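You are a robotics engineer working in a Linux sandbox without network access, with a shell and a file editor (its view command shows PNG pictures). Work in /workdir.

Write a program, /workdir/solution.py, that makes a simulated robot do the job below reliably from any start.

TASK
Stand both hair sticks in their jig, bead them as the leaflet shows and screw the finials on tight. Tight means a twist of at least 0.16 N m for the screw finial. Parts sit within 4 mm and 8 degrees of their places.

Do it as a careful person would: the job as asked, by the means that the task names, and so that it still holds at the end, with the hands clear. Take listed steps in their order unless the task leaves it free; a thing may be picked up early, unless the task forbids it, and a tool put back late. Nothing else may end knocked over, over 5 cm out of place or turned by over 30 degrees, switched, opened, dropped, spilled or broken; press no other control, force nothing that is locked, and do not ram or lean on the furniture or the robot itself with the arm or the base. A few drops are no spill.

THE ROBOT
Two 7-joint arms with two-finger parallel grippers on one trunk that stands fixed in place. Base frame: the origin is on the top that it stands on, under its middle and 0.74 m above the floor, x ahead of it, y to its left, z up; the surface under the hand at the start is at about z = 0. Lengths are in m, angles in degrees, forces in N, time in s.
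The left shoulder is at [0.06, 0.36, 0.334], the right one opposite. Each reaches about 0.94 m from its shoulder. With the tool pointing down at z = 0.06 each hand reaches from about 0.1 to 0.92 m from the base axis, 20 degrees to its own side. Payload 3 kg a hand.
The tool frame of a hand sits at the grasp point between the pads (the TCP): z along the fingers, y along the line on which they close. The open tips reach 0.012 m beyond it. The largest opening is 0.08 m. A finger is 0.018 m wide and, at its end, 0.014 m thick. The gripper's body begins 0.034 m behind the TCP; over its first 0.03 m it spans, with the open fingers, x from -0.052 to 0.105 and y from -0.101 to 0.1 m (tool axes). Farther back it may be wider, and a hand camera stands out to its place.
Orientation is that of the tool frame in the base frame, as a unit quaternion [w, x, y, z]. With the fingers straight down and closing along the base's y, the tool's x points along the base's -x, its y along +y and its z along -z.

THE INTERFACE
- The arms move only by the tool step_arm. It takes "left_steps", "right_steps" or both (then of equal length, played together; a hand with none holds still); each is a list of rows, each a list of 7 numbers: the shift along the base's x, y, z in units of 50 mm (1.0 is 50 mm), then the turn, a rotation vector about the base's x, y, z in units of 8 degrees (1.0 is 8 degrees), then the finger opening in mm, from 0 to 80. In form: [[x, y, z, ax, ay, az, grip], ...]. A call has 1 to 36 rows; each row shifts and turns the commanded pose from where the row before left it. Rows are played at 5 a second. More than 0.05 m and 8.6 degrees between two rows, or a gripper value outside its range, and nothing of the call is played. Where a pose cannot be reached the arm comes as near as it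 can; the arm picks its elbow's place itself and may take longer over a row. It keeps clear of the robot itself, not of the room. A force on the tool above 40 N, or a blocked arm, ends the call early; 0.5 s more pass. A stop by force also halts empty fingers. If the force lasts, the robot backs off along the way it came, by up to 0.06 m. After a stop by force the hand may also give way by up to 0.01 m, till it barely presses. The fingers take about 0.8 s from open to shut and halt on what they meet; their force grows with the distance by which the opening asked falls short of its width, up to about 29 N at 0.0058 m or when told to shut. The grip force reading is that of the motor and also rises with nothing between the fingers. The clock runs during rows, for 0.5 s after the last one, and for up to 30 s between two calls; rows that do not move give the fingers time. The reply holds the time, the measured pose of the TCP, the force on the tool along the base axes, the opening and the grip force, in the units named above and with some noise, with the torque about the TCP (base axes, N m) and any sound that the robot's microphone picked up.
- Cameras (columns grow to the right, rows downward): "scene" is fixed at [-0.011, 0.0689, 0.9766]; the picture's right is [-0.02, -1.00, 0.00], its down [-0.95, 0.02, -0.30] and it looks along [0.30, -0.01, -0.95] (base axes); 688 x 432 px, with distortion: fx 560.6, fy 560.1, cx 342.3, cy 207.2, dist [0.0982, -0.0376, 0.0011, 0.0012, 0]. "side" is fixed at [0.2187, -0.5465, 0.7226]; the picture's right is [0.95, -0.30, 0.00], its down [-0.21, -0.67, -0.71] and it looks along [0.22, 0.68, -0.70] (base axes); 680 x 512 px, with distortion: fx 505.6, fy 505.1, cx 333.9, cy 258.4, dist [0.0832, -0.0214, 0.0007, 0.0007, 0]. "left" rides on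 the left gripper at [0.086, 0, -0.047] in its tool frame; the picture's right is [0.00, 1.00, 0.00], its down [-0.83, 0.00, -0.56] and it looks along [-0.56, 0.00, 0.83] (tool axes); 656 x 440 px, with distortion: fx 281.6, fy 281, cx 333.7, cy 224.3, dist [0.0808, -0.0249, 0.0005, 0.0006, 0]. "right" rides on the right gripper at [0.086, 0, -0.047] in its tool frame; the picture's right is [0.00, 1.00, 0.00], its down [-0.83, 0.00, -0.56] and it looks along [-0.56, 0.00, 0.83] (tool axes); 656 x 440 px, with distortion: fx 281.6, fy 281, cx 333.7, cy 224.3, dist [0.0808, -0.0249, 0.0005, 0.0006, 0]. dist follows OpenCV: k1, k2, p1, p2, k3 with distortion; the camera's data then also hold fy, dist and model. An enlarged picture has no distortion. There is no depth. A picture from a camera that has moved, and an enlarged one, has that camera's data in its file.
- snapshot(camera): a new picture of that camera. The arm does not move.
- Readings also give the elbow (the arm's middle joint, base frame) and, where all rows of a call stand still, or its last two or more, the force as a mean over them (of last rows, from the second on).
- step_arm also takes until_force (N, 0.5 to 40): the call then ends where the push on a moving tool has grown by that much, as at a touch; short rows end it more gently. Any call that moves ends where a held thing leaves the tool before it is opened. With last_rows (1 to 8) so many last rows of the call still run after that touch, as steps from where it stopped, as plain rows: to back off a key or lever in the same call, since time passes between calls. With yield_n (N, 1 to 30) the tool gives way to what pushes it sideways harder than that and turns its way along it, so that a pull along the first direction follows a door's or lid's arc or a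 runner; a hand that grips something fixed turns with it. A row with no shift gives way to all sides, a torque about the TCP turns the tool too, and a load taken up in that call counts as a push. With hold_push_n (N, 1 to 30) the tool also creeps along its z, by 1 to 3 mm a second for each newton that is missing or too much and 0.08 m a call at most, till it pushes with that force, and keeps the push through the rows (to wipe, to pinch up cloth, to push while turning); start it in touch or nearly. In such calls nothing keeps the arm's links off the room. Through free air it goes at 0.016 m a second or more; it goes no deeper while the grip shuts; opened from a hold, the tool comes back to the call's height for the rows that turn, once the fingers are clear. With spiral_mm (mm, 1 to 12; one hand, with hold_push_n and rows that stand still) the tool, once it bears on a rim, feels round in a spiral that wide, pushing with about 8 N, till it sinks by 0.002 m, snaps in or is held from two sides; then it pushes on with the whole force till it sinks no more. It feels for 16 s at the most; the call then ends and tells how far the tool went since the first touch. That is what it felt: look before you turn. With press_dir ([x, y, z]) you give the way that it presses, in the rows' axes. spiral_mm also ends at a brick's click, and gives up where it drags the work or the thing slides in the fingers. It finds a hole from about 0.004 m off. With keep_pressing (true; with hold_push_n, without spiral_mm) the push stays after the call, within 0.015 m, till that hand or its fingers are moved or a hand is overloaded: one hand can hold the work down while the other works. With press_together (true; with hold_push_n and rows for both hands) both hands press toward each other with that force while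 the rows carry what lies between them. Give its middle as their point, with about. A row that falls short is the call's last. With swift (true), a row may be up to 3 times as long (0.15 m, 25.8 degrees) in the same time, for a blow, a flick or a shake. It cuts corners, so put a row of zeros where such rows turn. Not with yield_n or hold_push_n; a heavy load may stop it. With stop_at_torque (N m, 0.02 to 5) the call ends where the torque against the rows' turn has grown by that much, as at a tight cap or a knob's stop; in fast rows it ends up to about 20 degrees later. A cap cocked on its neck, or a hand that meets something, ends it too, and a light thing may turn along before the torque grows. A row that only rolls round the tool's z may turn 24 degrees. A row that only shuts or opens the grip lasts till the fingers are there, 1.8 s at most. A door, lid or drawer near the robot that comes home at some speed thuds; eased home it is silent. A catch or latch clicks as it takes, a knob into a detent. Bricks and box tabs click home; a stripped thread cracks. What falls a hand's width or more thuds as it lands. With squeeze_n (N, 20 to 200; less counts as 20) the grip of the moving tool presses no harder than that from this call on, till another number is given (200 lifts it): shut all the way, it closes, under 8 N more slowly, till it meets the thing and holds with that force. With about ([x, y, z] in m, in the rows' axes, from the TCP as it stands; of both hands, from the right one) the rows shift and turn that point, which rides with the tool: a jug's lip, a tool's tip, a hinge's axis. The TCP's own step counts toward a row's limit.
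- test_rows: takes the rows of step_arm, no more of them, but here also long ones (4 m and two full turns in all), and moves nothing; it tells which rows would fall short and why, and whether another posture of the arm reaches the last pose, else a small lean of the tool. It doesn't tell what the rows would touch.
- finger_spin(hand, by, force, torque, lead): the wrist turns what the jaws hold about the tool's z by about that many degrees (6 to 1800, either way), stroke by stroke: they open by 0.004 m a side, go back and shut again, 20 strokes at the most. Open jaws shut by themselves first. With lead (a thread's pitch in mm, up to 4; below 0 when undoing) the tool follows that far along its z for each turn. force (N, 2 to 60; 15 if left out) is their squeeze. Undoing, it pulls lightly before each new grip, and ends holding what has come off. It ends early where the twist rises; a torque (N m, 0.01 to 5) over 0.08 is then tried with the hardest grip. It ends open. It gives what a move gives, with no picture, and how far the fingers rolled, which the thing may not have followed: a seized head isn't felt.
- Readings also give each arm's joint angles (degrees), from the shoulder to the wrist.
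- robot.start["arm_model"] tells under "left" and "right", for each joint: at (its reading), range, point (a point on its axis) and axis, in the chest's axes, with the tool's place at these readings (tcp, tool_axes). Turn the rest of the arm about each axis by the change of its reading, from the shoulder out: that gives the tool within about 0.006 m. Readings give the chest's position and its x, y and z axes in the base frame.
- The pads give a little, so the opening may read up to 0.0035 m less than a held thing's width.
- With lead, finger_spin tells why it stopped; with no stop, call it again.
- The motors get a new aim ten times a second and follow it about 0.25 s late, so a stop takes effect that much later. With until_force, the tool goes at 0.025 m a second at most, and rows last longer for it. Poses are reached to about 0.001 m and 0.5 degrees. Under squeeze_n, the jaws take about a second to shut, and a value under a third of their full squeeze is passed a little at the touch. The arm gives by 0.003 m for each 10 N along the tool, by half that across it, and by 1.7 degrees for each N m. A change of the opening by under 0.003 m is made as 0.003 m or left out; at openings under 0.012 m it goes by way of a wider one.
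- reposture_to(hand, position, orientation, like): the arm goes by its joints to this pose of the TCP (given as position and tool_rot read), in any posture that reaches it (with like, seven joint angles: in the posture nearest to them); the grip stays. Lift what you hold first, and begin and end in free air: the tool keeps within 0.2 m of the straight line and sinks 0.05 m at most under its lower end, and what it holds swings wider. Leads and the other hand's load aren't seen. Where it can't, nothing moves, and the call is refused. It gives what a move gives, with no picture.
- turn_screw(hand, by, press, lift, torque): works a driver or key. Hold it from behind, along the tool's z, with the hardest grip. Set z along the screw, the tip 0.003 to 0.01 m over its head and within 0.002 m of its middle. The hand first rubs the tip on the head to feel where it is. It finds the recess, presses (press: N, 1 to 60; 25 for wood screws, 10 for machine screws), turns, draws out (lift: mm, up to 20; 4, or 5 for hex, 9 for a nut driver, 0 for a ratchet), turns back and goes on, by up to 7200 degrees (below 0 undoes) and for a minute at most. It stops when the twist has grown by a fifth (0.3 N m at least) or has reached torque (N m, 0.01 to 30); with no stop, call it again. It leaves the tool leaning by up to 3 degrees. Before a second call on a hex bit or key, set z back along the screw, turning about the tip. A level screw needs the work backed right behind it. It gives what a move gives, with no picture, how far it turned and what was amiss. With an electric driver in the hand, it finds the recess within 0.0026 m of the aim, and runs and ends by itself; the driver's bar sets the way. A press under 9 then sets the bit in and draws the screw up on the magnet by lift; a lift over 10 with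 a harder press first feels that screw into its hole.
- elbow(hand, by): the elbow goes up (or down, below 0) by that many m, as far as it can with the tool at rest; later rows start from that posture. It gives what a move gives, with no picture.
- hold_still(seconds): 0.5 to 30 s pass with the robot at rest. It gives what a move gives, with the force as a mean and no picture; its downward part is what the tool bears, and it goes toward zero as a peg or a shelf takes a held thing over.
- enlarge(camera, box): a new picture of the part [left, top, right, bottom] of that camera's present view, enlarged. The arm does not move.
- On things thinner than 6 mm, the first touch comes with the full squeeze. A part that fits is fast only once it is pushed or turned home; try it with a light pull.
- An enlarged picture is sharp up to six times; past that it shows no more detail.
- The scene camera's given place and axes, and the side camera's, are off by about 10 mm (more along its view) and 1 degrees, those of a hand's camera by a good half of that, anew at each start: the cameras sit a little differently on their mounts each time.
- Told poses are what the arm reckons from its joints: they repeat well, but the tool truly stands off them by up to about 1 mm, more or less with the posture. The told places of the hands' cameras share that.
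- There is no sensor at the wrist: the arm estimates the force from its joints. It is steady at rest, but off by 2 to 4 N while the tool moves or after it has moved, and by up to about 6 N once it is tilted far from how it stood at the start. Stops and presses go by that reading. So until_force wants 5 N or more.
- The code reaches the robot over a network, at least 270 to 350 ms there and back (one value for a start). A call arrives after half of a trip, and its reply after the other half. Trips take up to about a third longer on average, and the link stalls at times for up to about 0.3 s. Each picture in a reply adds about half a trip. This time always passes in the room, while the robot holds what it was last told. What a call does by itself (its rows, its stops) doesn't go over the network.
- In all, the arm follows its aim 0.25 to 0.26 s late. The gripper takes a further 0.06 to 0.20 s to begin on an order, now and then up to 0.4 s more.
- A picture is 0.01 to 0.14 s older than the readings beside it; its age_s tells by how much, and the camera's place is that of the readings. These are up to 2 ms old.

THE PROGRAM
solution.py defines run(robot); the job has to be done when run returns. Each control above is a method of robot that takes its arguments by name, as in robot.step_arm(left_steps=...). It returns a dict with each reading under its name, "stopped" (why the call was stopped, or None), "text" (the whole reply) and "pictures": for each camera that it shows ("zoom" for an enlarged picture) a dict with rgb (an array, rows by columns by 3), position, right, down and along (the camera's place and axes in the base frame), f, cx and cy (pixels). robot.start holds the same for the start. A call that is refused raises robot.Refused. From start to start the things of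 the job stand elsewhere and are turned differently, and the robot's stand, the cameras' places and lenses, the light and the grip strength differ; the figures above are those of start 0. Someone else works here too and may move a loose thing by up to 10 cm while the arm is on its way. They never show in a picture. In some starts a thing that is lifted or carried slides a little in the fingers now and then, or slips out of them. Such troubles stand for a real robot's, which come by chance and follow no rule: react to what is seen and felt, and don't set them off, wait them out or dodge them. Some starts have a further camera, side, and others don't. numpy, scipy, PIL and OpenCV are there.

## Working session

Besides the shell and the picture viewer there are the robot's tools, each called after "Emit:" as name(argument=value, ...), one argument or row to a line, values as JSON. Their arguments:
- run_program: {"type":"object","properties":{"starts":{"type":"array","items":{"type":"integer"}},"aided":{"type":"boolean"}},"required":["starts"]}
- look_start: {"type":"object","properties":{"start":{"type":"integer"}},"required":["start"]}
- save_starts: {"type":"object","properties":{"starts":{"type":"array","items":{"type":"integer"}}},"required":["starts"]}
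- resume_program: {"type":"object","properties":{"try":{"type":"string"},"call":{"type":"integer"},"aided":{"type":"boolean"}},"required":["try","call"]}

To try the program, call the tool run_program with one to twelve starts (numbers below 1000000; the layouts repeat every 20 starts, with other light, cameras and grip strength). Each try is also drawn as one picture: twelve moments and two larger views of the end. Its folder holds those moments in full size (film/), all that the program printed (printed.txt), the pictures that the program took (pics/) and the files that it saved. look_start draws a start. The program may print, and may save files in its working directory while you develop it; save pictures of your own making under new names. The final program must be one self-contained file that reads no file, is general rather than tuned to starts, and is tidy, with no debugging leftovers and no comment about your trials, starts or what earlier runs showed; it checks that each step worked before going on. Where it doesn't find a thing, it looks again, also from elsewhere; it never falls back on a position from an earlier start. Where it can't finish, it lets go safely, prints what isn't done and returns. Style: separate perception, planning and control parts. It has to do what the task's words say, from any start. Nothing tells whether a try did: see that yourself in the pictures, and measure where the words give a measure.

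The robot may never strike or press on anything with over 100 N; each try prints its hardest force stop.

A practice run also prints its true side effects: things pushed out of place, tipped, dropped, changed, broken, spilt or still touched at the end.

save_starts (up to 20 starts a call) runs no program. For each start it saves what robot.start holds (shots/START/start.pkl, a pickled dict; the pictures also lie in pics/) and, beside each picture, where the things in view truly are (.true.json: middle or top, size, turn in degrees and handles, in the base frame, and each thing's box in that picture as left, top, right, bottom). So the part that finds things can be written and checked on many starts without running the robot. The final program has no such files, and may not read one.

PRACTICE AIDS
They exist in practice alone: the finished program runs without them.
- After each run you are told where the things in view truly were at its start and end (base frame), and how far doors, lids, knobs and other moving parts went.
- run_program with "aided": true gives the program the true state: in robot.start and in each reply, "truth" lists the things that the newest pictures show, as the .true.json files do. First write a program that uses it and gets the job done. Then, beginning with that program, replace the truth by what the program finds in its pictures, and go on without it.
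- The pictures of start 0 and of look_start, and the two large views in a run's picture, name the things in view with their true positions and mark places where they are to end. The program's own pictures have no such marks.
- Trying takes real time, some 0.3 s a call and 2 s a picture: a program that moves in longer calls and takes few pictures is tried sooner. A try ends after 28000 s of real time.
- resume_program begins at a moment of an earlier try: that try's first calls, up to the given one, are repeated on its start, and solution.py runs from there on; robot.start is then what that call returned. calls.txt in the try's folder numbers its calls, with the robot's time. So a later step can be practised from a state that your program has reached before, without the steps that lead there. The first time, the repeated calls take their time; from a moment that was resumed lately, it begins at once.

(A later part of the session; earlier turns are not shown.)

Emit:
run_program(
  starts=[86,92,80,83,87,88,89,91,94,95,98,99],
  aided=true,
)

```text
start 86: the program ran to its end; ended at 1350 s after 664 calls; force stops 0; side effects: none; picture: runs/027_start86/film.png
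truly, at the start (base frame, m): hair stick middle [0.186, 0.739, 0.025], turned 15.0 degrees; spacer bead middle [0.314, 0.246, 0.024], turned -75.0 degrees; round bead middle [0.234, 0.173, 0.028], turned -75.0 degrees; barrel bead middle [0.254, 0.282, 0.028], turned -75.0 degrees; round bead middle [0.36, 0.259, 0.028], turned -75.0 degrees; spacer bead middle [0.28, 0.186, 0.024], turned -75.0 degrees; hair stick middle [0.234, 0.751, 0.025], turned 15.0 degrees; round bead middle [0.208, 0.27, 0.028], turned -75.0 degrees; barrel bead middle [0.327, 0.198, 0.028], turned -75.0 degrees; barrel bead middle [0.267, 0.234, 0.028], turned -75.0 degrees; round bead middle [0.347, 0.307, 0.028], turned -75.0 degrees; screw finial middle [0.221, 0.222, 0.03], turned 105.0 degrees; screw finial middle [0.373, 0.211, 0.03], turned 105.0 degrees; leaflet middle [0.572, 0.434, 0.133], turned -103.0 degrees; snap pearl middle [0.397, 0.0, 0.027], turned 90.0 degrees; snap pearl middle [0.397, -0.05, 0.027], turned 90.0 degrees
truly, at the end (base frame, m): hair stick middle [0.285, 0.52, 0.102], turned -89.0 degrees; spacer bead middle [0.285, 0.519, 0.129], turned -48.0 degrees; round bead middle [0.284, 0.519, 0.14], turned -19.0 degrees; barrel bead middle [0.285, 0.44, 0.164], turned 145.0 degrees; round bead middle [0.284, 0.519, 0.171], turned -74.0 degrees; spacer bead middle [0.284, 0.519, 0.183], turned -18.0 degrees; hair stick middle [0.285, 0.44, 0.102], turned -93.0 degrees; round bead middle [0.285, 0.44, 0.132], turned -112.0 degrees; barrel bead middle [0.285, 0.44, 0.148], turned 130.0 degrees; barrel bead middle [0.284, 0.519, 0.156], turned -16.0 degrees; round bead middle [0.285, 0.44, 0.179], turned 133.0 degrees; screw finial middle [0.285, 0.44,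 0.197], turned 10.0 degrees; screw finial middle [0.284, 0.52, 0.197], turned 119.0 degrees
[517 1020s] The right finial took a twist of 0.19 N m.
[655 1343s] The left finial took a twist of 0.21 N m.
[657 1350s] Both hair sticks are done.
real 1960s cpu 177s

start 92: the program ran to its end; ended at 2757 s after 1494 calls; force stops 0; side effects: none; picture: runs/027_start92/film.png
truly, at the start (base frame, m): hair stick middle [0.133, 0.677, 0.025], turned 21.0 degrees; spacer bead middle [0.303, 0.275, 0.024], turned -101.0 degrees; round bead middle [0.2, 0.244, 0.028], turned -101.0 degrees; barrel bead middle [0.265, 0.333, 0.028], turned -101.0 degrees; round bead middle [0.351, 0.266, 0.028], turned -101.0 degrees; spacer bead middle [0.247, 0.235, 0.024], turned -101.0 degrees; hair stick middle [0.18, 0.695, 0.025], turned 21.0 degrees; round bead middle [0.218, 0.342, 0.028], turned -101.0 degrees; barrel bead middle [0.294, 0.226, 0.028], turned -101.0 degrees; barrel bead middle [0.256, 0.284, 0.028], turned -101.0 degrees; round bead middle [0.36, 0.315, 0.028], turned -101.0 degrees; screw finial middle [0.209, 0.293, 0.03], turned 79.0 degrees; screw finial middle [0.341, 0.217, 0.03], turned 79.0 degrees; leaflet middle [0.614, 0.497, 0.133], turned -94.0 degrees; bead board middle [0.28, 0.28, 0.013], turned -101.0 degrees; stick rest middle [0.15, 0.702, 0.011], turned -69.0 degrees
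truly, at the end (base frame, m): hair stick middle [0.284, 0.52, 0.102], turned -90.0 degrees; spacer bead middle [0.285, 0.52, 0.129], turned -46.0 degrees; round bead middle [0.284, 0.52, 0.14], turned 81.0 degrees; barrel bead middle [0.284, 0.52, 0.156], turned 144.0 degrees; round bead middle [0.285, 0.44, 0.132], turned 46.0 degrees; spacer bead middle [0.284, 0.52, 0.183], turned -58.0 degrees; hair stick middle [0.284, 0.441, 0.102], turned -91.0 degrees; round bead middle [0.284, 0.52, 0.171], turned -10.0 degrees; barrel bead middle [0.285, 0.44, 0.148], turned 107.0 degrees; barrel bead middle [0.284, 0.441, 0.164], turned 140.0 degrees; round bead middle [0.284, 0.441, 0.179], turned -130.0 degrees; screw finial middle [0.284, 0.52, 0.197], turned 121.0 degrees; screw finial middle [0.284, 0.441, 0.197], turned 83.0 degrees
[440 778s] Trouble at 'thread a red round bead on the left stick': the red round bead does not go onto the rod
[584 1022s] Trouble at 'thread a gold spacer bead on the left stick': no hand can bring the gold spacer bead to the rod
[683 1184s] Trouble at 'thread a gold spacer bead on the left stick': no hand can bring the gold spacer bead to the rod
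[780 1346s] Trouble at 'thread a gold spacer bead on the left stick': no hand can bring the gold spacer bead to the rod
[875 1504s] Trouble at 'thread a gold spacer bead on the left stick': no hand can bring the gold spacer bead to the rod
[972 1664s] Trouble at 'thread a gold spacer bead on the left stick': no hand can bring the gold spacer bead to the rod
[1069 1831s] Trouble at 'thread a gold spacer bead on the left stick': no hand can bring the gold spacer bead to the rod
[1325 2379s] The right finial took a twist of 0.21 N m.
[1492 2751s] The left finial took a twist of 0.21 N m.
[1494 2757s] Both hair sticks are done.
real 3532s cpu 372s

start 80: the program ran to its end; ended at 1084 s after 579 calls; force stops 0; side effects: none; picture: runs/027_start80/film.png
truly, at the start (base frame, m): hair stick middle [0.238, 0.312, 0.025], turned 15.0 degrees; spacer bead middle [0.303, -0.137, 0.024], turned -66.0 degrees; round bead middle [0.236, -0.222, 0.028], turned -66.0 degrees; barrel bead middle [0.239, -0.111, 0.028], turned -66.0 degrees; round bead middle [0.347, -0.117, 0.028], turned -66.0 degrees; spacer bead middle [0.279, -0.202, 0.024], turned -66.0 degrees; hair stick middle [0.287, 0.324, 0.025], turned 15.0 degrees; round bead middle [0.195, -0.131, 0.028], turned -66.0 degrees; barrel bead middle [0.323, -0.183, 0.028], turned -66.0 degrees; barrel bead middle [0.259, -0.157, 0.028], turned -66.0 degrees; round bead middle [0.326, -0.072, 0.028], turned -66.0 degrees; screw finial middle [0.215, -0.176, 0.03], turned 114.0 degrees; screw finial middle [0.367, -0.163, 0.03], turned 114.0 degrees; leaflet middle [0.59, 0.056, 0.133], turned -81.0 degrees; stick rest middle [0.258, 0.334, 0.011], turned -75.0 degrees; snap pearl middle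 [0.397, -0.4, 0.027], turned 90.0 degrees
truly, at the end (base frame, m): hair stick middle [0.285, 0.12, 0.102], turned -90.0 degrees; spacer bead middle [0.284, 0.12, 0.129], turned -70.0 degrees; round bead middle [0.284, 0.12, 0.14], turned -40.0 degrees; barrel bead middle [0.285, 0.04, 0.164], turned -39.0 degrees; round bead middle [0.284, 0.12, 0.171], turned -72.0 degrees; spacer bead middle [0.285, 0.12, 0.183], turned -39.0 degrees; hair stick middle [0.285, 0.04, 0.102], turned -90.0 degrees; round bead middle [0.285, 0.04, 0.132], turned -38.0 degrees; barrel bead middle [0.285, 0.04, 0.148], turned -38.0 degrees; barrel bead middle [0.284, 0.12, 0.156], turned -41.0 degrees; round bead middle [0.285, 0.04, 0.179], turned -68.0 degrees; screw finial middle [0.285, 0.04, 0.197], turned 84.0 degrees; screw finial middle [0.285, 0.12, 0.197], turned -88.0 degrees
[420 753s] The right finial took a twist of 0.18 N m.
[444 787s] Trouble at 'start a finial on the left stick': cannot make out the gold finial and the rod's tip
[576 1074s] The left finial took a twist of 0.19 N m.
[579 1084s] Both hair sticks are done.
real 1717s cpu 67s

start 83: the program ran to its end; ended at 1245 s after 678 calls; force stops 2, the hardest at 40 N; side effects: none; picture: runs/027_start83/film.png
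truly, at the start (base frame, m): hair stick middle [0.326, 0.241, 0.025], turned 2.0 degrees; spacer bead middle [0.296, -0.175, 0.024], turned -104.0 degrees; round bead middle [0.191, -0.201, 0.028], turned -104.0 degrees; barrel bead middle [0.261, -0.115, 0.028], turned -104.0 degrees; round bead middle [0.343, -0.187, 0.028], turned -104.0 degrees; spacer bead middle [0.237, -0.212, 0.024], turned -104.0 degrees; hair stick middle [0.376, 0.243, 0.025], turned 2.0 degrees; round bead middle [0.215, -0.104, 0.028], turned -104.0 degrees; barrel bead middle [0.284, -0.224, 0.028], turned -104.0 degrees; barrel bead middle [0.249, -0.164, 0.028], turned -104.0 degrees; round bead middle [0.355, -0.138, 0.028], turned -104.0 degrees; screw finial middle [0.203, -0.152, 0.03], turned 76.0 degrees; screw finial middle [0.331, -0.235, 0.03], turned 76.0 degrees; leaflet middle [0.55, 0.121, 0.133], turned -85.0 degrees; stick rest middle [0.351, 0.259, 0.011], turned -88.0 degrees
truly, at the end (base frame, m): hair stick middle [0.235, -0.011, 0.102], turned -94.0 degrees; spacer bead middle [0.538, -0.225, 0.008], turned -1.0 degrees; round bead middle [0.536, -0.268, 0.008], turned 173.0 degrees; barrel bead middle [0.537, -0.252, 0.008], turned 0.0 degrees; round bead middle [0.235, -0.012, 0.132], turned -122.0 degrees; spacer bead middle [0.536, -0.282, 0.007], turned 156.0 degrees; hair stick middle [0.535, -0.31, 0.006], turned 88.0 degrees; round bead middle [0.537, -0.237, 0.008], turned 4.0 degrees; barrel bead middle [0.234, -0.013, 0.148], turned -115.0 degrees; barrel bead middle [0.234, -0.013, 0.164], turned -115.0 degrees; round bead middle [0.234, -0.013, 0.179], turned -115.0 degrees; screw finial middle [0.538, -0.211, 0.01], turned -1.0 degrees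; screw finial middle [0.234, -0.013, 0.197], turned -161.0 degrees
[396 690s] The right finial took a twist of 0.34 N m.
[418 722s] Trouble at 'start a finial on the left stick': cannot make out the gold finial and the rod's tip
[423 732s] Trouble at clearing the hands: the left arm was stopped on its way: stopped (left hand): the force on the tool passed its limit at 40 N (the readings are from after the stop); the commanded pose is now the measured one
[428 743s] Trouble at clearing the hands: the left arm was stopped on its way: stopped (left hand): the force on the tool passed its limit at 40 N (the readings are from after the stop); the commanded pose is now the measured one
[437 762s] Trouble at 'start a finial on the left stick': the left arm was stopped on its way: None
[438 765s] Trouble at clearing the hands: the left hand did not get there: it fell short
[523 939s] Trouble at 'start a finial on the left stick': cannot make out the gold finial and the rod's tip
[567 1027s] Trouble at 'start a finial on the left stick': the gold finial is no longer where it was
[600 1093s] Trouble at 'start a finial on the left stick': the gold finial is no longer where it was
[634 1158s] Trouble at 'start a finial on the left stick': the gold finial is no longer where it was
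[675 1238s] Trouble at 'start a finial on the left stick': the gold finial is no longer where it was
[678 1245s] Not done: start a finial on the left stick; screw the left finial tight
real 2001s cpu 215s

start 87: the program ran to its end; ended at 1047 s after 584 calls; force stops 4, the hardest at 46 N; side effects: none; picture: runs/027_start87/film.png
truly, at the start (base frame, m): hair stick middle [0.264, 0.199, 0.025], turned 31.0 degrees; spacer bead middle [0.36, -0.209, 0.024], turned -58.0 degrees; round bead middle [0.305, -0.302, 0.028], turned -58.0 degrees; barrel bead middle [0.293, -0.192, 0.028], turned -58.0 degrees; round bead middle [0.401, -0.184, 0.028], turned -58.0 degrees; spacer bead middle [0.346, -0.277, 0.024], turned -58.0 degrees; hair stick middle [0.306, 0.225, 0.025], turned 31.0 degrees; round bead middle [0.252, -0.217, 0.028], turned -58.0 degrees; barrel bead middle [0.387, -0.252, 0.028], turned -58.0 degrees; barrel bead middle [0.319, -0.234, 0.028], turned -58.0 degrees; round bead middle [0.375, -0.141, 0.028], turned -58.0 degrees; screw finial middle [0.279, -0.26, 0.03], turned 122.0 degrees; screw finial middle [0.427, -0.226, 0.03], turned 122.0 degrees; leaflet middle [0.627, 0.039, 0.133], turned -89.0 degrees; snap pearl middle [0.397, -0.5, 0.027], turned 90.0 degrees; bead board middle [0.34, -0.222, 0.013], turned -58.0 degrees
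truly, at the end (base frame, m): hair stick middle [0.285, 0.02, 0.102], turned -81.0 degrees; spacer bead middle [0.285, 0.02, 0.129], turned -59.0 degrees; round bead middle [0.285, 0.02, 0.14], turned -28.0 degrees; barrel bead middle [0.384, 0.098, 0.008], turned -95.0 degrees; round bead middle [0.284, 0.02, 0.171], turned -60.0 degrees; spacer bead middle [0.285, 0.02, 0.183], turned -58.0 degrees; hair stick middle [0.322, 0.097, 0.007], turned 92.0 degrees; round bead middle [0.352, 0.097, 0.008], turned -94.0 degrees; barrel bead middle [0.368, 0.097, 0.007], turned 94.0 degrees; barrel bead middle [0.285, 0.02, 0.156], turned -29.0 degrees; round bead middle [0.4, 0.098, 0.008], turned 94.0 degrees; screw finial middle [0.421, 0.098, 0.01], turned 88.0 degrees; screw finial middle [0.421, 0.02, 0.009], turned 122.0 degrees
[42 53s] Trouble at 'stand the right stick': the stick is no longer where it lay
[345 548s] Trouble at 'start a finial on the right stick': cannot make out the gold finial and the rod's tip
[348 557s] Trouble at clearing the hands: the left arm was stopped on its way: stopped (left hand): the force on the tool passed its limit at 46 N (the readings are from after the stop); the commanded pose is now the measured one
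[352 567s] Trouble at clearing the hands: the left arm was stopped on its way: stopped (left hand): the force on the tool passed its limit at 40 N (the readings are from after the stop); the commanded pose is now the measured one
[360 582s] Trouble at 'start a finial on the right stick': the left arm was stopped on its way: stopped (left hand): the force on the tool passed its limit at 40 N (the readings are from after the stop); the commanded pose is now the measured one
[362 587s] Trouble at clearing the hands: the left arm was stopped on its way: stopped (left hand): the force on the tool passed its limit at 43 N (the readings are from after the stop); the commanded pose is now the measured one
[398 650s] Trouble at 'start a finial on the right stick': cannot make out the gold finial and the rod's tip
[437 729s] Trouble at 'start a finial on the right stick': the left fingers met something on their way down
[477 814s] Trouble at 'start a finial on the right stick': cannot make out the gold finial and the rod's tip
[525 918s] Trouble at 'start a finial on the right stick': cannot make out the gold finial and the rod's tip
[574 1025s] Trouble at 'start a finial on the right stick': cannot make out the gold finial and the rod's tip
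[584 1047s] Not done: start a finial on the right stick; screw the right finial tight; start a finial on the left stick; screw the left finial tight
real 1640s cpu 157s

start 88: the program ran to its end; ended at 1148 s after 620 calls; force stops 0; side effects: none; picture: runs/027_start88/film.png
truly, at the start (base frame, m): hair stick middle [0.201, 0.141, 0.025], turned 21.0 degrees; spacer bead middle [0.341, -0.282, 0.024], turned -108.0 degrees; round bead middle [0.234, -0.299, 0.028], turned -108.0 degrees; barrel bead middle [0.311, -0.219, 0.028], turned -108.0 degrees; round bead middle [0.386, -0.297, 0.028], turned -108.0 degrees; spacer bead middle [0.279, -0.314, 0.024], turned -108.0 degrees; hair stick middle [0.248, 0.159, 0.025], turned 21.0 degrees; round bead middle [0.266, -0.204, 0.028], turned -108.0 degrees; barrel bead middle [0.325, -0.329, 0.028], turned -108.0 degrees; barrel bead middle [0.295, -0.266, 0.028], turned -108.0 degrees; round bead middle [0.402, -0.249, 0.028], turned -108.0 degrees; screw finial middle [0.25, -0.251, 0.03], turned 72.0 degrees; screw finial middle [0.37, -0.344, 0.03], turned 72.0 degrees; leaflet middle [0.559, 0.078, 0.133], turned -83.0 degrees; snap pearl middle [0.397, -0.5, 0.027], turned 90.0 degrees; snap pearl middle [0.397, -0.55, 0.027], turned 90.0 degrees
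truly, at the end (base frame, m): hair stick middle [0.285, 0.02, 0.102], turned -90.0 degrees; spacer bead middle [0.285, 0.02, 0.183], turned -110.0 degrees; round bead middle [0.285, 0.019, 0.14], turned -49.0 degrees; barrel bead middle [0.285, 0.02, 0.156], turned -85.0 degrees; round bead middle [0.442, -0.331, 0.011], turned -59.0 degrees; spacer bead middle [0.285, 0.02, 0.129], turned -78.0 degrees; hair stick middle [0.412, -0.347, 0.014], turned -62.0 degrees; round bead middle [0.285, 0.019, 0.171], turned -110.0 degrees; barrel bead middle [0.456, -0.324, 0.011], turned -62.0 degrees; barrel bead middle [0.47, -0.316, 0.01], turned -62.0 degrees; round bead middle [0.484, -0.309, 0.01], turned -59.0 degrees; screw finial middle [0.236, -0.02, 0.01], turned -168.0 degrees; screw finial middle [0.499, -0.301, 0.01], turned -42.0 degrees
[315 496s] Trouble at 'start a finial on the right stick': cannot make out the gold finial and the rod's tip
[358 577s] Trouble at 'start a finial on the right stick': cannot make out the gold finial and the rod's tip
[400 660s] Trouble at 'start a finial on the right stick': the gold finial is no longer where it was
[441 747s] Trouble at 'start a finial on the right stick': the gold finial is no longer where it was
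[500 873s] Trouble at 'start a finial on the right stick': cannot make out the gold finial and the rod's tip
[555 1000s] Trouble at 'start a finial on the right stick': cannot make out the gold finial and the rod's tip
[610 1126s] Trouble at 'start a finial on the right stick': cannot make out the gold finial and the rod's tip
[620 1148s] Not done: start a finial on the right stick; screw the right finial tight; start a finial on the left stick; screw the left finial tight
real 1783s cpu 175s

start 89: the program ran to its end; ended at 277 s after 188 calls; force stops 0; side effects: none; picture: runs/027_start89/film.png
truly, at the start (base frame, m): hair stick middle [0.281, 0.2, 0.025], turned 21.0 degrees; spacer bead middle [0.297, -0.207, 0.024], turned -82.0 degrees; round bead middle [0.209, -0.27, 0.028], turned -82.0 degrees; barrel bead middle [0.242, -0.164, 0.028], turned -82.0 degrees; round bead middle [0.344, -0.2, 0.028], turned -82.0 degrees; spacer bead middle [0.257, -0.263, 0.024], turned -82.0 degrees; hair stick middle [0.327, 0.219, 0.025], turned 21.0 degrees; round bead middle [0.194, -0.171, 0.028], turned -82.0 degrees; barrel bead middle [0.304, -0.256, 0.028], turned -82.0 degrees; barrel bead middle [0.249, -0.214, 0.028], turned -82.0 degrees; round bead middle [0.337, -0.15, 0.028], turned -82.0 degrees; screw finial middle [0.202, -0.221, 0.03], turned 98.0 degrees; screw finial middle [0.352, -0.249, 0.03], turned 98.0 degrees; leaflet middle [0.54, 0.041, 0.133], turned -96.0 degrees; bead board middle [0.273, -0.21, 0.013], turned -82.0 degrees; snap pearl middle [0.347, -0.45, 0.027], turned 90.0 degrees
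truly, at the end (base frame, m): hair stick middle [0.281, 0.2, 0.025], turned 21.0 degrees; spacer bead middle [0.297, -0.207, 0.024], turned -82.0 degrees; round bead middle [0.209, -0.27, 0.028], turned -82.0 degrees; barrel bead middle [0.242, -0.164, 0.028], turned -82.0 degrees; round bead middle [0.344, -0.2, 0.028], turned -82.0 degrees; spacer bead middle [0.257, -0.263, 0.024], turned -82.0 degrees; hair stick middle [0.327, 0.219, 0.025], turned 21.0 degrees; round bead middle [0.194, -0.171, 0.028], turned -82.0 degrees; barrel bead middle [0.304, -0.256, 0.028], turned -82.0 degrees; barrel bead middle [0.249, -0.214, 0.028], turned -82.0 degrees; round bead middle [0.337, -0.15, 0.028], turned -82.0 degrees; screw finial middle [0.202, -0.221, 0.03], turned 98.0 degrees; screw finial middle [0.352, -0.249, 0.03], turned 98.0 degrees
[40 49s] Trouble at 'look at the bench': cannot make out the jig
[65 89s] Trouble at 'look at the bench': cannot make out the jig
[89 125s] Trouble at 'look at the bench': cannot make out the jig
[113 158s] Trouble at 'look at the bench': cannot make out the jig
[137 197s] Trouble at 'look at the bench': cannot make out the jig
[162 235s] Trouble at 'look at the bench': cannot make out the jig
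[186 271s] Trouble at 'look at the bench': cannot make out the jig
[188 277s] Not done: look at the bench; stand the right stick; stand the left stick; thread a red round bead on the right stick; thread a gold spacer bead on the left stick; thread a yellow barrel bead on the right stick; thread a teal round bead on the left stick; thread a white barrel bead on the right stick; thread a white barrel bead on the left stick; thread a purple round bead on the right stick; thread a red round bead on the left stick; thread a gold spacer bead on the left stick; start a finial on the right stick; screw the right finial tight; start a finial on the left stick; screw the left finial tight
real 477s cpu 35s

start 91: the program ran to its end; ended at 1128 s after 637 calls; force stops 0; side effects: none; picture: runs/027_start91/film.png
truly, at the start (base frame, m): hair stick middle [0.241, 0.24, 0.025], turned -2.0 degrees; spacer bead middle [0.359, -0.238, 0.024], turned -67.0 degrees; round bead middle [0.29, -0.321, 0.028], turned -67.0 degrees; barrel bead middle [0.296, -0.21, 0.028], turned -67.0 degrees; round bead middle [0.404, -0.219, 0.028], turned -67.0 degrees; spacer bead middle [0.334, -0.302, 0.024], turned -67.0 degrees; hair stick middle [0.291, 0.238, 0.025], turned -2.0 degrees; round bead middle [0.251, -0.228, 0.028], turned -67.0 degrees; barrel bead middle [0.379, -0.284, 0.028], turned -67.0 degrees; barrel bead middle [0.315, -0.256, 0.028], turned -67.0 degrees; round bead middle [0.384, -0.173, 0.028], turned -67.0 degrees; screw finial middle [0.271, -0.275, 0.03], turned 113.0 degrees; screw finial middle [0.423, -0.265, 0.03], turned 113.0 degrees; leaflet middle [0.59, -0.073, 0.133], turned -85.0 degrees; bead board middle [0.337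, -0.247, 0.013], turned -67.0 degrees; snap pearl middle [0.397, -0.5, 0.027], turned 90.0 degrees
truly, at the end (base frame, m): hair stick middle [0.283, 0.022, 0.102], turned -90.0 degrees; spacer bead middle [0.281, 0.024, 0.183], turned -41.0 degrees; round bead middle [0.282, 0.023, 0.14], turned -1.0 degrees; barrel bead middle [0.281, 0.023, 0.156], turned -11.0 degrees; round bead middle [0.455, 0.248, 0.008], turned -148.0 degrees; spacer bead middle [0.282, 0.023, 0.129], turned -63.0 degrees; hair stick middle [0.437, 0.278, 0.006], turned -149.0 degrees; round bead middle [0.281, 0.024, 0.171], turned -11.0 degrees; barrel bead middle [0.463, 0.235, 0.007], turned -149.0 degrees; barrel bead middle [0.471, 0.221, 0.008], turned -149.0 degrees; round bead middle [0.479, 0.208, 0.008], turned -144.0 degrees; screw finial middle [0.539, 0.299, 0.01], turned 50.0 degrees; screw finial middle [0.488, 0.193, 0.01], turned 36.0 degrees
[323 535s] Trouble at 'start a finial on the right stick': cannot make out the gold finial and the rod's tip
[361 604s] Trouble at 'start a finial on the right stick': cannot make out the gold finial and the rod's tip
[429 738s] Trouble at 'start a finial on the right stick': cannot make out the gold finial and the rod's tip
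[480 838s] Trouble at 'start a finial on the right stick': cannot make out the gold finial and the rod's tip
[529 926s] Trouble at 'start a finial on the right stick': cannot make out the gold finial and the rod's tip
[577 1014s] Trouble at 'start a finial on the right stick': cannot make out the gold finial and the rod's tip
[627 1107s] Trouble at 'start a finial on the right stick': cannot make out the gold finial and the rod's tip
[637 1128s] Not done: start a finial on the right stick; screw the right finial tight; start a finial on the left stick; screw the left finial tight
real 2044s cpu 127s

start 94: the program ran to its end; ended at 969 s after 498 calls; force stops 0; side effects: none; picture: runs/027_start94/film.png
truly, at the start (base frame, m): hair stick middle [0.237, 0.242, 0.025], turned 18.0 degrees; spacer bead middle [0.304, -0.233, 0.024], turned -119.0 degrees; round bead middle [0.196, -0.231, 0.028], turned -119.0 degrees; barrel bead middle [0.286, -0.166, 0.028], turned -119.0 degrees; round bead middle [0.346, -0.256, 0.028], turned -119.0 degrees; spacer bead middle [0.238, -0.254, 0.024], turned -119.0 degrees; hair stick middle [0.285, 0.258, 0.025], turned 18.0 degrees; round bead middle [0.244, -0.143, 0.028], turned -119.0 degrees; barrel bead middle [0.28, -0.277, 0.028], turned -119.0 degrees; barrel bead middle [0.262, -0.21, 0.028], turned -119.0 degrees; round bead middle [0.37, -0.212, 0.028], turned -119.0 degrees; screw finial middle [0.22, -0.187, 0.03], turned 61.0 degrees; screw finial middle [0.322, -0.3, 0.03], turned 61.0 degrees; leaflet middle [0.545, -0.064, 0.133], turned -97.0 degrees; snap pearl middle [0.347, -0.45, 0.027], turned 90.0 degrees; bead board middle [0.283, -0.221, 0.013], turned -119.0 degrees
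truly, at the end (base frame, m): hair stick middle [0.235, 0.07, 0.102], turned -93.0 degrees; spacer bead middle [0.235, 0.071, 0.129], turned -133.0 degrees; round bead middle [0.236, 0.071, 0.14], turned -103.0 degrees; barrel bead middle [0.234, -0.011, 0.164], turned -121.0 degrees; round bead middle [0.234, -0.01, 0.132], turned -130.0 degrees; spacer bead middle [0.236, 0.071, 0.183], turned -99.0 degrees; hair stick middle [0.235, -0.01, 0.102], turned -93.0 degrees; round bead middle [0.236, 0.071, 0.171], turned -96.0 degrees; barrel bead middle [0.234, -0.01, 0.148], turned -87.0 degrees; barrel bead middle [0.236, 0.071, 0.156], turned -108.0 degrees; round bead middle [0.234, -0.01, 0.179], turned -124.0 degrees; screw finial middle [0.235, -0.01, 0.197], turned 98.0 degrees; screw finial middle [0.235, 0.07, 0.197], turned -125.0 degrees
[392 704s] The right finial took a twist of 0.20 N m.
[495 959s] The left finial took a twist of 0.19 N m.
[498 969s] Both hair sticks are done.
real 1599s cpu 53s

start 95: the program ran to its end; ended at 1612 s after 920 calls; force stops 1, the hardest at 42 N; side effects: none; picture: runs/027_start95/film.png
truly, at the start (base frame, m): hair stick middle [0.337, 0.079, 0.025], turned 23.0 degrees; spacer bead middle [0.363, -0.226, 0.024], turned -103.0 degrees; round bead middle [0.258, -0.253, 0.028], turned -103.0 degrees; barrel bead middle [0.328, -0.167, 0.028], turned -103.0 degrees; round bead middle [0.41, -0.238, 0.028], turned -103.0 degrees; spacer bead middle [0.305, -0.264, 0.024], turned -103.0 degrees; hair stick middle [0.383, 0.099, 0.025], turned 23.0 degrees; round bead middle [0.282, -0.156, 0.028], turned -103.0 degrees; barrel bead middle [0.352, -0.275, 0.028], turned -103.0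 degrees; barrel bead middle [0.317, -0.215, 0.028], turned -103.0 degrees; round bead middle [0.422, -0.189, 0.028], turned -103.0 degrees; screw finial middle [0.27, -0.204, 0.03], turned 77.0 degrees; screw finial middle [0.399, -0.286, 0.03], turned 77.0 degrees; leaflet middle [0.573, 0.007, 0.133], turned -92.0 degrees; snap pearl middle [0.347, -0.5, 0.027], turned 90.0 degrees; bead board middle [0.34, -0.221, 0.013], turned -103.0 degrees
truly, at the end (base frame, m): hair stick middle [0.285, -0.122, 0.007], turned -91.0 degrees; spacer bead middle [0.368, -0.124, 0.008], turned 96.0 degrees; round bead middle [0.323, -0.123, 0.008], turned -88.0 degrees; barrel bead middle [0.339, -0.124, 0.008], turned -92.0 degrees; round bead middle [0.232, -0.063, 0.132], turned -103.0 degrees; spacer bead middle [0.312, -0.123, 0.007], turned -91.0 degrees; hair stick middle [0.233, -0.062, 0.102], turned -90.0 degrees; round bead middle [0.355, -0.124, 0.008], turned -95.0 degrees; barrel bead middle [0.232, -0.063, 0.148], turned -104.0 degrees; barrel bead middle [0.232, -0.063, 0.164], turned -101.0 degrees; round bead middle [0.232, -0.064, 0.179], turned -99.0 degrees; screw finial middle [0.384, -0.125, 0.009], turned -97.0 degrees; screw finial middle [0.231, -0.064, 0.197], turned 42.0 degrees
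[164 248s] Trouble at 'stand the left stick': the stick does not go into its slot
[275 420s] Trouble at 'stand the left stick': the stick does not go into its slot
[650 1119s] The right finial took a twist of 0.24 N m.
[672 1150s] Trouble at 'start a finial on the left stick': cannot make out the gold finial and the rod's tip
[675 1158s] Trouble at clearing the hands: the left arm was stopped on its way: stopped (left hand): the force on the tool passed its limit at 42 N (the readings are from after the stop); the commanded pose is now the measured one
[682 1170s] Trouble at clearing the hands: the left hand is empty
[759 1310s] Trouble at 'start a finial on the left stick': the right fingers met something on their way down
[789 1365s] Trouble at 'start a finial on the left stick': the left fingers met something on their way down
[823 1430s] Trouble at 'start a finial on the left stick': the right fingers met something on their way down
[854 1491s] Trouble at 'start a finial on the left stick': the right fingers met something on their way down
[883 1544s] Trouble at 'start a finial on the left stick': the left fingers met something on their way down
[917 1606s] Trouble at 'start a finial on the left stick': the right fingers met something on their way down
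[920 1612s] Not done: start a finial on the left stick; screw the left finial tight
real 2440s cpu 204s

start 98: the program ran to its end; ended at 960 s after 515 calls; force stops 0; side effects: none; picture: runs/027_start98/film.png
truly, at the start (base frame, m): hair stick middle [0.263, 0.217, 0.025], turned -29.0 degrees; spacer bead middle [0.331, -0.217, 0.024], turned -83.0 degrees; round bead middle [0.241, -0.278, 0.028], turned -83.0 degrees; barrel bead middle [0.277, -0.173, 0.028], turned -83.0 degrees; round bead middle [0.378, -0.212, 0.028], turned -83.0 degrees; spacer bead middle [0.289, -0.272, 0.024], turned -83.0 degrees; hair stick middle [0.307, 0.192, 0.025], turned -29.0 degrees; round bead middle [0.23, -0.179, 0.028], turned -83.0 degrees; barrel bead middle [0.336, -0.267, 0.028], turned -83.0 degrees; barrel bead middle [0.283, -0.223, 0.028], turned -83.0 degrees; round bead middle [0.373, -0.162, 0.028], turned -83.0 degrees; screw finial middle [0.235, -0.228, 0.03], turned 97.0 degrees; screw finial middle [0.384, -0.261, 0.03], turned 97.0 degrees; leaflet middle [0.547, -0.07, 0.133], turned -93.0 degrees; pearl board middle [0.397, -0.55, 0.012], turned -90.0 degrees; bead board middle [0.307, -0.22, 0.013], turned -83.0 degrees
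truly, at the end (base frame, m): hair stick middle [0.286, -0.062, 0.102], turned -90.0 degrees; spacer bead middle [0.285, 0.019, 0.183], turned -91.0 degrees; round bead middle [0.285, 0.019, 0.14], turned -58.0 degrees; barrel bead middle [0.285, 0.019, 0.156], turned -58.0 degrees; round bead middle [0.285, 0.019, 0.171], turned -149.0 degrees; spacer bead middle [0.285, 0.019, 0.129], turned -88.0 degrees; hair stick middle [0.285, 0.02, 0.102], turned -94.0 degrees; round bead middle [0.286, -0.062, 0.132], turned -56.0 degrees; barrel bead middle [0.286, -0.063, 0.148], turned -84.0 degrees; barrel bead middle [0.286, -0.063, 0.164], turned -54.0 degrees; round bead middle [0.286, -0.064, 0.179], turned -85.0 degrees; screw finial middle [0.285, 0.02, 0.197], turned 44.0 degrees; screw finial middle [0.286, -0.064, 0.197], turned 48.0 degrees
[420 739s] The right finial took a twist of 0.22 N m.
[512 953s] The left finial took a twist of 0.21 N m.
[515 960s] Both hair sticks are done.
real 1604s cpu 66s

start 99: the program ran to its end; ended at 991 s after 512 calls; force stops 0; side effects: none; picture: runs/027_start99/film.png
truly, at the start (base frame, m): hair stick middle [0.335, 0.218, 0.025], turned 32.0 degrees; spacer bead middle [0.264, -0.179, 0.024], turned -108.0 degrees; round bead middle [0.157, -0.197, 0.028], turned -108.0 degrees; barrel bead middle [0.234, -0.116, 0.028], turned -108.0 degrees; round bead middle [0.31, -0.194, 0.028], turned -108.0 degrees; spacer bead middle [0.203, -0.212, 0.024], turned -108.0 degrees; hair stick middle [0.378, 0.244, 0.025], turned 32.0 degrees; round bead middle [0.188, -0.102, 0.028], turned -108.0 degrees; barrel bead middle [0.249, -0.226, 0.028], turned -108.0 degrees; barrel bead middle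 [0.219, -0.164, 0.028], turned -108.0 degrees; round bead middle [0.325, -0.146, 0.028], turned -108.0 degrees; screw finial middle [0.173, -0.149, 0.03], turned 72.0 degrees; screw finial middle [0.294, -0.241, 0.03], turned 72.0 degrees; leaflet middle [0.552, 0.048, 0.133], turned -89.0 degrees; stick rest middle [0.347, 0.246, 0.011], turned -58.0 degrees; snap pearl middle [0.347, -0.45, 0.027], turned 90.0 degrees
truly, at the end (base frame, m): hair stick middle [0.235, -0.01, 0.102], turned -94.0 degrees; spacer bead middle [0.236, 0.07, 0.129], turned -81.0 degrees; round bead middle [0.235, 0.07, 0.14], turned -122.0 degrees; barrel bead middle [0.234, -0.01, 0.164], turned -112.0 degrees; round bead middle [0.236, 0.07, 0.171], turned -114.0 degrees; spacer bead middle [0.235, 0.07, 0.183], turned -108.0 degrees; hair stick middle [0.235, 0.07, 0.102], turned -90.0 degrees; round bead middle [0.235, -0.01, 0.132], turned -117.0 degrees; barrel bead middle [0.235, -0.01, 0.148], turned -112.0 degrees; barrel bead middle [0.235, 0.07, 0.156], turned -28.0 degrees; round bead middle [0.234, -0.01, 0.179], turned -157.0 degrees; screw finial middle [0.235, -0.01, 0.197], turned 138.0 degrees; screw finial middle [0.235, 0.07, 0.197], turned -43.0 degrees
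[400 718s] The right finial took a twist of 0.22 N m.
[509 981s] The left finial took a twist of 0.21 N m.
[512 991s] Both hair sticks are done.
real 1645s cpu 62s
```

```bash
cd /workdir && cat src/m_job.py
```

```text
# ======================================================================================
# Control: the steps of the job
# ======================================================================================

@dataclass
class Step:
    """A step of the job: how to do it, and how to see whether it is done after all."""
    title: str
    do: object
    done: object = None


class Job:
    """Does the steps, each with its own check, and tries again after a trouble."""

    TRIES = 7

    def __init__(self, robot):
        readings = dict(robot.start)
        planner = Planner(robot.start)
        self.hands = {side: Hand(robot, side, readings, planner) for side in SIDES}
        self.bench = Bench(planner.room)
        self.ways = Ways(planner, self.bench, readings)
        self.scout = Scout(robot, self.hands, self.ways)

    def steps(self):
        yield Step("look at the bench", self.prepare)
        for name in SLOTS:
            yield Step(f"stand the {name} stick", partial(self.stand_stick, name), partial(self.scout.stands, name))
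        for name, part in BEADING:
            yield Step(f"thread a {part} on the {name} stick",
                       partial(self.thread_bead, name, part), partial(self.scout.bears, name, part))
        for name in SLOTS:
            yield Step(f"start a finial on the {name} stick",
                       partial(self.start_finial, name), partial(self.scout.bears, name, FINIAL))
            yield Step(f"screw the {name} finial tight", partial(self.tighten_finial, name))

    def attempt(self, step):
        """Whether a step was done in the end."""
        for hand in self.hands.values():
            hand.forget()
        for troubles in range(self.TRIES):
            try:
                if not (troubles and step.done and step.done()):
                    step.do()
                return True
            except Trouble as trouble:
                print(f"Trouble at '{step.title}': {trouble}")
                for hand in self.hands.values():
                    hand.shun_way()
                self.clear_hands()
        return False

    def clear_hands(self):
        """Frees the hands from the work, puts down what they hold and parks them."""
        for act in (self.back_off, *(self.put_away, lambda hand: self.scout.park(hand.side)) * 2):
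            for hand in sorted(self.hands.values(), key=lambda hand: hand.cargo is not None):
                try:
                    act(hand)
                except Trouble as trouble:
                    print(f"Trouble at clearing the hands: {trouble}")
        for hand in self.hands.values():
            if hand.carried_to is not None:
                self.bench.drops.insert(0, hand.carried_to)
                hand.carried_to = None
        self.bench.sticks, self.bench.parts = [], []

    def back_off(self, hand):
        """Raises a hand that is at the work; an empty one lets go first."""
        hand.aim = hand.pose
        if hand.cargo:
            hand.rise(np.clip(0.27 - hand.pose.p[2], 0, 0.08), stride=0.01)
        elif self.bench.room.distance(hand.pose.p) < 0.03:
            hand.open_to(max(hand.opening, OPEN))
            hand.withdraw()

    def put_away(self, hand):
        if hand.cargo:
            hand.check_cargo()
            self.lay_down(self.ways.to_lay(hand.side, hand.cargo))

    def lay_down(self, way):
        """Lowers the cargo till it or the fingers all but touch the table, and lets go."""
        hand = self.scout.start(way)
        points = np.r_[finger_points(hand.opening + 12), hand.cargo.held(hand.cargo.hull)]
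        tool = way.poses[1].shifted(UP * (1.5 * MM - way.poses[1](points)[:, 2].min()))
        hand.reach(tool.shifted(UP * 0.015))
        hand.glide(tool, stride=0.002, until_force=6)
        hand.release(hand.opening + 12)
        hand.rise(0.08)

    def prepare(self):
        for hand in self.hands.values():
            hand.rise(max(0.42 - hand.pose.p[2], 0))
        for hand in self.hands.values():
            hand.park()
            for lean in (0, 25, -25):
                if not hand.eye.calibrated:
                    hand.travel(Planner.RESTING + (0, 0, 0, 0, 0, lean, 0))
                    hand.calibrate()
        self.scout.survey(["leaflet", "jig", "board", "rest"])
        self.scout.measure_jig()

    # ---------------------------------------------------------------- sticks

    def stand_stick(self, name):
        slot = self.bench.slot(name)
        if not self.bench.sticks:
            self.scout.find_sticks(self.bench.places.get("rest", slot).p, *self.bench.drops[:2])
        take = self.ways.to_take_for_standing(self.bench.sticks, slot)
        if take is None:
            self.move_stick(slot)
            take = self.ways.to_take_for_standing(self.bench.sticks, slot)
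        if take is None:
            raise Trouble("no hand can stand a stick from where it lies")
        self.insert_stick(self.take_stick(*take), name)

    def move_stick(self, slot):
        """Lays a stick where there is room to take it the right way."""
        takes = self.ways.stick_takes(self.bench.sticks, FETCHING_GRASPS)
        if not takes:
            raise Trouble("no hand can take a stick from where it lies")
        hand = self.take_stick(*takes[0])
        way = self.ways.to_lay_for_standing(hand.side, hand.cargo.held, slot)
        if way is None:
            raise Trouble("there is no room to lay the stick down")
        middle = (way.poses[1] @ hand.cargo.held)(STICK_MIDDLE)
        self.lay_down(way)
        self.scout.find_sticks(middle)

    def take_stick(self, way, stick, grasp):
        hand = self.scout.start(way, STICK_OPEN)
        fit = find_stick_again(hand.eye.zoom(stick_ends(stick), 10 * MM), stick)
        if fit.support < 0.45:
            raise Trouble("the stick is no longer where it lay")
        shift = (fit.pose(STICK_MIDDLE) - stick(STICK_MIDDLE)) * (1, 1, 0)
        tool = way.poses[-1].shifted(shift)
        hand.reach(tool.shifted(UP * 0.03))
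        hand.descend(tool)
        self.bench.sticks.remove(stick)
        width = 4 * MM if grasp.on_rod else (8 if abs(stick.x[2]) < 0.7 else 5) * MM
        hand.take(stick.shifted(shift), width, STICK_SHAPE)
        hand.load = np.array([(*hand.cargo.held(UP * z), 0.008) for z in np.linspace(0, STICK_LENGTH, 13)])
        hand.reach(hand.aim.shifted(UP * 0.015), stride=0.005)
        hand.rise(0.1)
        hand.check_cargo()
        return hand

    def insert_stick(self, hand, name):
        """Lowers a stick into its slot while the other hand's camera watches the tip."""
        slot, watcher = self.bench.slot(name), self.hands[OTHER[hand.side]]
        for _ in range(3):
            way = self.ways.to_stand(hand.side, hand.cargo.held, slot)
            self.scout.start(way)
            watch = self.ways.to_watch(slot, replace(way, joints=hand.joints))
            if watch:
                break
            hand.shun_way()
        self.bench.reserve(name, 0.08)
        try:
            watcher.open_to(80)
            watcher.go(watch)
            for miss in (0, 0, 0, 0.8, -0.8, 1.6, -1.6, 0):
                mouth = self.aim_stick(hand, watcher, watch, name)
                if mouth and self.lower_stick(hand, mouth.shifted(miss * MM * slot.y)):
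                    break
            else:
                raise Trouble("the stick does not go into its slot")
        except Trouble:
            if hand.cargo:
                self.bench.vacate(name)
            raise
        self.bench.reserve(name)
        hand.release(OPEN)
        hand.withdraw()
        if not self.scout.stands(name, lambda points: watcher.look_twice(watch, (points, 12 * MM))[0]):
            self.bench.reserve(name)
            raise Trouble("the stick does not stand in its slot")

    def aim_stick(self, hand, watcher, watch, name):
        """Measures the held stick and its slot. Returns the slot, or None while the stick must be righted."""
        hand.check_cargo()
        slot, jig, stick = self.bench.slot(name), self.bench.places["jig"], hand.pose @ hand.cargo.held
        wide, close = watcher.look_twice(watch, (np.r_[stick(np.outer((0, COLLAR_TOP), UP)), [slot.p]], 30 * MM),
                                         (np.array([stick.p, slot.p]), 12 * MM))
        pivot = UP * (stick.inverse()(hand.pose.p))[2]
        seen, mouth = find_hanging_stick(wide, close, stick, pivot), find_slot(wide, close, jig, SLOTS[name])
        if seen.support < 0.45 or mouth.support < 0.5:
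            raise Trouble("cannot make out the stick over its slot")
        hand.cargo.held = hand.pose.inverse() @ seen.pose
        upright = Pose(mouth.pose.p, turn_onto(seen.pose.z, UP) @ seen.pose.rot)
        upright = upright.turned(turn(UP, wrap(slot.yaw - upright.yaw, 180)))
        hand.reach(upright.shifted(UP * 0.02) @ hand.cargo.held.inverse(), stride=0.012)
        return upright if angle_between(seen.pose.z, UP) < 3 else None

    def lower_stick(self, hand, mouth):
        """Whether the stick went down to the bottom of its slot; if not, it is raised again."""
        tool = mouth @ hand.cargo.held.inverse()
        hand.reach(tool.shifted(UP * 5 * MM), rest=2)
        hand.glide(tool.shifted(-UP * 8 * MM), stride=0.002, until_force=6)
        for force in (8, 14):
            hand.check_cargo()
            if 5 * MM < tool.p[2] - hand.pose.p[2] < SLOT_DEPTH - 3 * MM:
                hand.glide(tool.shifted(-UP * (SLOT_DEPTH + 6 * MM)), stride=0.004, until_force=force)
        if tool.p[2] - hand.pose.p[2] > SLOT_DEPTH - 3 * MM:
            return True
        hand.reach(tool.shifted(UP * 0.02), stride=0.008, rest=2)
        return False

    # ---------------------------------------------------------------- beads

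    def take_part(self, part, name):
        """Takes a part such that it can be brought onto a rod; where it lies badly, moves it first."""
        for moved in range(3):
            pose = self.scout.find_part(part)
            take = self.ways.to_take_part(part, pose, self.bench.tips[name])
            fetch = None if take and (moved or take[0].cost < 4) else self.ways.to_fetch_part(part, pose)
            if take and not (fetch and fetch.cost + 4 < take[0].cost):
                return self.grasp_part(part, *take)
            hand = self.grasp_part(part, fetch, pose)
            self.put_away(hand)
            self.bench.drops.insert(0, hand.carried_to)
            self.scout.find_stray(part)
        raise Trouble(f"no hand can bring the {part} to the rod")

    def grasp_part(self, part, way, pose):
        hand = self.scout.start(way, OPEN)
        fit = find_part_again(hand.eye.zoom(pose(part.middle), 13 * MM), part, pose)
        if fit.support < 0.55:
            raise Trouble(f"the {part} is no longer where it was")
        hand.descend(way.poses[-1].shifted(fit.pose.p - pose.p))
        self.bench.forget_part(pose(part.middle))
        hand.take(fit.pose, part.width, PART_SHAPES[part.kind])
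        hand.glide(*(hand.aim.shifted(UP * lift * MM) for lift in (4, 8, 12, 72)))
        hand.check_cargo()
        if hand.pose.p[2] < hand.cargo.grasp.p[2] + 0.025:
            raise Trouble(f"the {part} does not come up")
        return hand

    def set_on_rod(self, hand, part, name, way, depth):
        """Brings a held part onto a rod's tip and at least so far down. Returns the tool's pose on the tip."""
        self.scout.start(way)
        for miss in (ORIGIN, ORIGIN, EX, -EX, EY, -EY):
            views, = hand.look_twice(way, (self.bench.tips[name].p - 4 * MM * UP, 8 * MM))
            tip = find_rod_tip(views, self.bench.tips[name], self.bench.bare(name))
            hand.check_cargo()
            held = find_held_part(hand.eye.zoom((hand.pose @ hand.cargo.held)(part.middle), 15 * MM), part, hand.cargo.held)
            if tip.support < 0.4 or held.support < 0.45:
                raise Trouble(f"cannot make out the {part} and the rod's tip")
            self.bench.tips[name], hand.cargo.held = tip.pose, held.pose
            tool = way.poses[2].turned(turn_onto((way.poses[2] @ held.pose).z, UP))
            tool = tool.shifted(tip.pose.p + 1.2 * MM * miss - tool(held.pose.p))
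            hand.reach(tool.shifted(UP * 0.012), tool.shifted(UP * 3 * MM), stride=0.02, rest=2)
            hand.glide(tool.shifted(-UP * 7 * MM), stride=0.002, until_force=5)
            hand.check_cargo()
            if tool.p[2] - hand.pose.p[2] > depth:
                return tool
            hand.rise(0.025)
        raise Trouble(f"the {part} does not go onto the rod")

    def thread_bead(self, name, part):
        hand = self.take_part(part, name)
        way = self.ways.to_thread(hand.side, hand.cargo.held, self.bench.tips[name])
        tool = self.set_on_rod(hand, part, name, way, 5 * MM)
        lowest = max(way.poses[-1].p[2], tool.p[2] - self.bench.bare(name) + 2 * MM)
        hand.glide(tool.shifted(UP * (lowest - tool.p[2])), stride=0.005, until_force=7)
        self.leave_on_rod(hand, name, part, tool)

    def leave_on_rod(self, hand, name, part, tool):
        """Lets go of a part, goes up past the tool's pose on the rod's tip, and sees that the part sits."""
        hand.release(OPEN)
        hand.rise(tool.p[2] + 0.03 - hand.aim.p[2], rest=2)
        if not self.scout.bears(name, part, lambda points: [hand.eye.zoom(points, 15 * MM)]):
            raise Trouble(f"the {part} does not sit on the stick")

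    # ---------------------------------------------------------------- finials

    def start_finial(self, name):
        hand, axis = self.take_part(FINIAL, name), self.bench.slot(name).p
        way = self.ways.to_screw(hand.side, hand.cargo.held, self.bench.tips[name])
        tool = self.set_on_rod(hand, FINIAL, name, way, 1.5 * MM)
        screwing = Screwing(hand, way, hand.aim.shifted((axis - hand.pose(hand.cargo.held.p)) * (1, 1, 0)), axis)
        self.bench.reserve(name, 0.018)
        hand.cargo = None
        screwing.start_thread()
        self.leave_on_rod(hand, name, FINIAL, tool)

    def tighten_finial(self, name):
        tip, seat, axis = self.bench.tips[name], self.bench.seat(name), self.bench.slot(name).p
        way = self.ways.to_tighten(tip)
        hand = self.scout.start(way, OPEN)
        screwing = Screwing(hand, way, way.poses[2].shifted(np.r_[axis[:2], seat.p[2] + STARTED + 1 * MM] - tip.p), axis)

        def foot():
            fit = find_seated_part(hand.look_twice(way, (seat(FINIAL.middle), 16 * MM))[0], FINIAL, seat)
            if fit.support < 0.55:
                raise Trouble("cannot make out the finial on its stick")
            return fit.pose.p

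        screwing.right_stick(foot())
        twist = screwing.tighten()
        screwing.square_stick()
        for tries_left in (3, 2, 1, 0):
            hand.rise(0.03)
            seen = foot()
            if seen[2] > seat.p[2] + 2.2 * MM:
                raise Trouble("the finial is not down on the beads")
            if np.linalg.norm((seen - axis)[:2]) < 2 * MM or not tries_left:
                break
            screwing.right_stick(seen)
        print(f"The {name} finial took a twist of {twist:.2f} N m.")


class Screwing:
    """Turns a finial down its rod, stroke by stroke, about the vertical through a slot.

    Once it is tight the fingers slip from facet to facet, and the twist rises and falls with each.
    The strokes therefore end at differing angles.
    """

    FACET, PLAY, SQUEEZE, FIRM = 45.0, 18.0, 34, 0.075

    def __init__(self, hand, way, start, centre):
        self.hand, self.start, self.centre = hand, start, centre
        self.span = ORBIT_STEP * (len(way.poses) - 3)
        self.angle = 0.0

    def right_stick(self, foot):
        """Brings the fingers down round the finial; where its stick leans, they stand it upright."""
        lean = (foot - self.centre) * (1, 1, 0)
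        self.hand.descend(self.start.shifted(lean))
        if np.linalg.norm(lean) > 1.5 * MM:
            self.hand.set_grip(0, squeeze=20)
            self.hand.reach(self.start, rest=2)
            self.hand.set_grip(OPEN)

    def move(self, angle, swing=15):
        """Turns the hand to an angle of its span."""
        poses = orbit(self.start.turned(turn(UP, -self.angle), self.centre), self.centre, angle - self.angle)
        self.hand.reach(*poses, swing=swing, swift=swing > 8, rest=2)
        self.angle = angle

    def drive(self, first, last, swing=15):
        """Grips the finial at one angle and turns it to another."""
        self.move(first)
        self.hand.set_grip(0, squeeze=self.SQUEEZE)
        if not 15 < self.hand.opening < 21:
            raise Trouble("the finial is not between the fingers")
        self.move(last, swing)

    def let_go(self):
        """Opens the fingers. Returns the twist that they bore: at rest, the reading's own error stays as it is."""
        twist = self.hand.twist
        self.hand.set_grip(OPEN)
        return twist - self.hand.twist

    def start_thread(self):
        """Gives a held finial its first turn."""
        self.move(self.span)
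        for _ in range(int(np.ceil(240 / self.span)) - 1):
            self.let_go()
            self.drive(0, self.span)

    def tighten(self):
        """Turns till two strokes have ended with more twist than is asked. Returns the lesser of the two."""
        twists = [0.0, 0.0]
        for count in range(int(9 * 360 / (self.span - self.FACET / 4)) + 25):
            if max(twists[-2:]) < self.FIRM:
                self.drive(0, self.span - count % 2 * self.FACET / 2)
            else:
                last = self.span - 17 * count % min(self.FACET, self.span - 25)
                self.drive(max(last - 60, 0), last, swing=5)
            twists.append(self.let_go())
            firm = sum(twist > self.FIRM for twist in twists)
            if sorted(twists)[-2] > TIGHT + (0.025 if firm < 12 else 0.005):
                return sorted(twists)[-2]
        raise Trouble("the finial does not come tight")

    def square_stick(self):
        """Turns the stick against one end of its play in the slot, and back to the middle."""
        self.drive(0, 50, swing=5)
        self.move(50 - self.PLAY, swing=3)
        self.let_go()
        self.move(0)


def run(robot):
    job = Job(robot)
    steps = list(job.steps())
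    while steps and job.attempt(steps[0]):
        steps.pop(0)
    job.clear_hands()
    print("Not done: " + "; ".join(step.title for step in steps) if steps else "Both hair sticks are done.")
```

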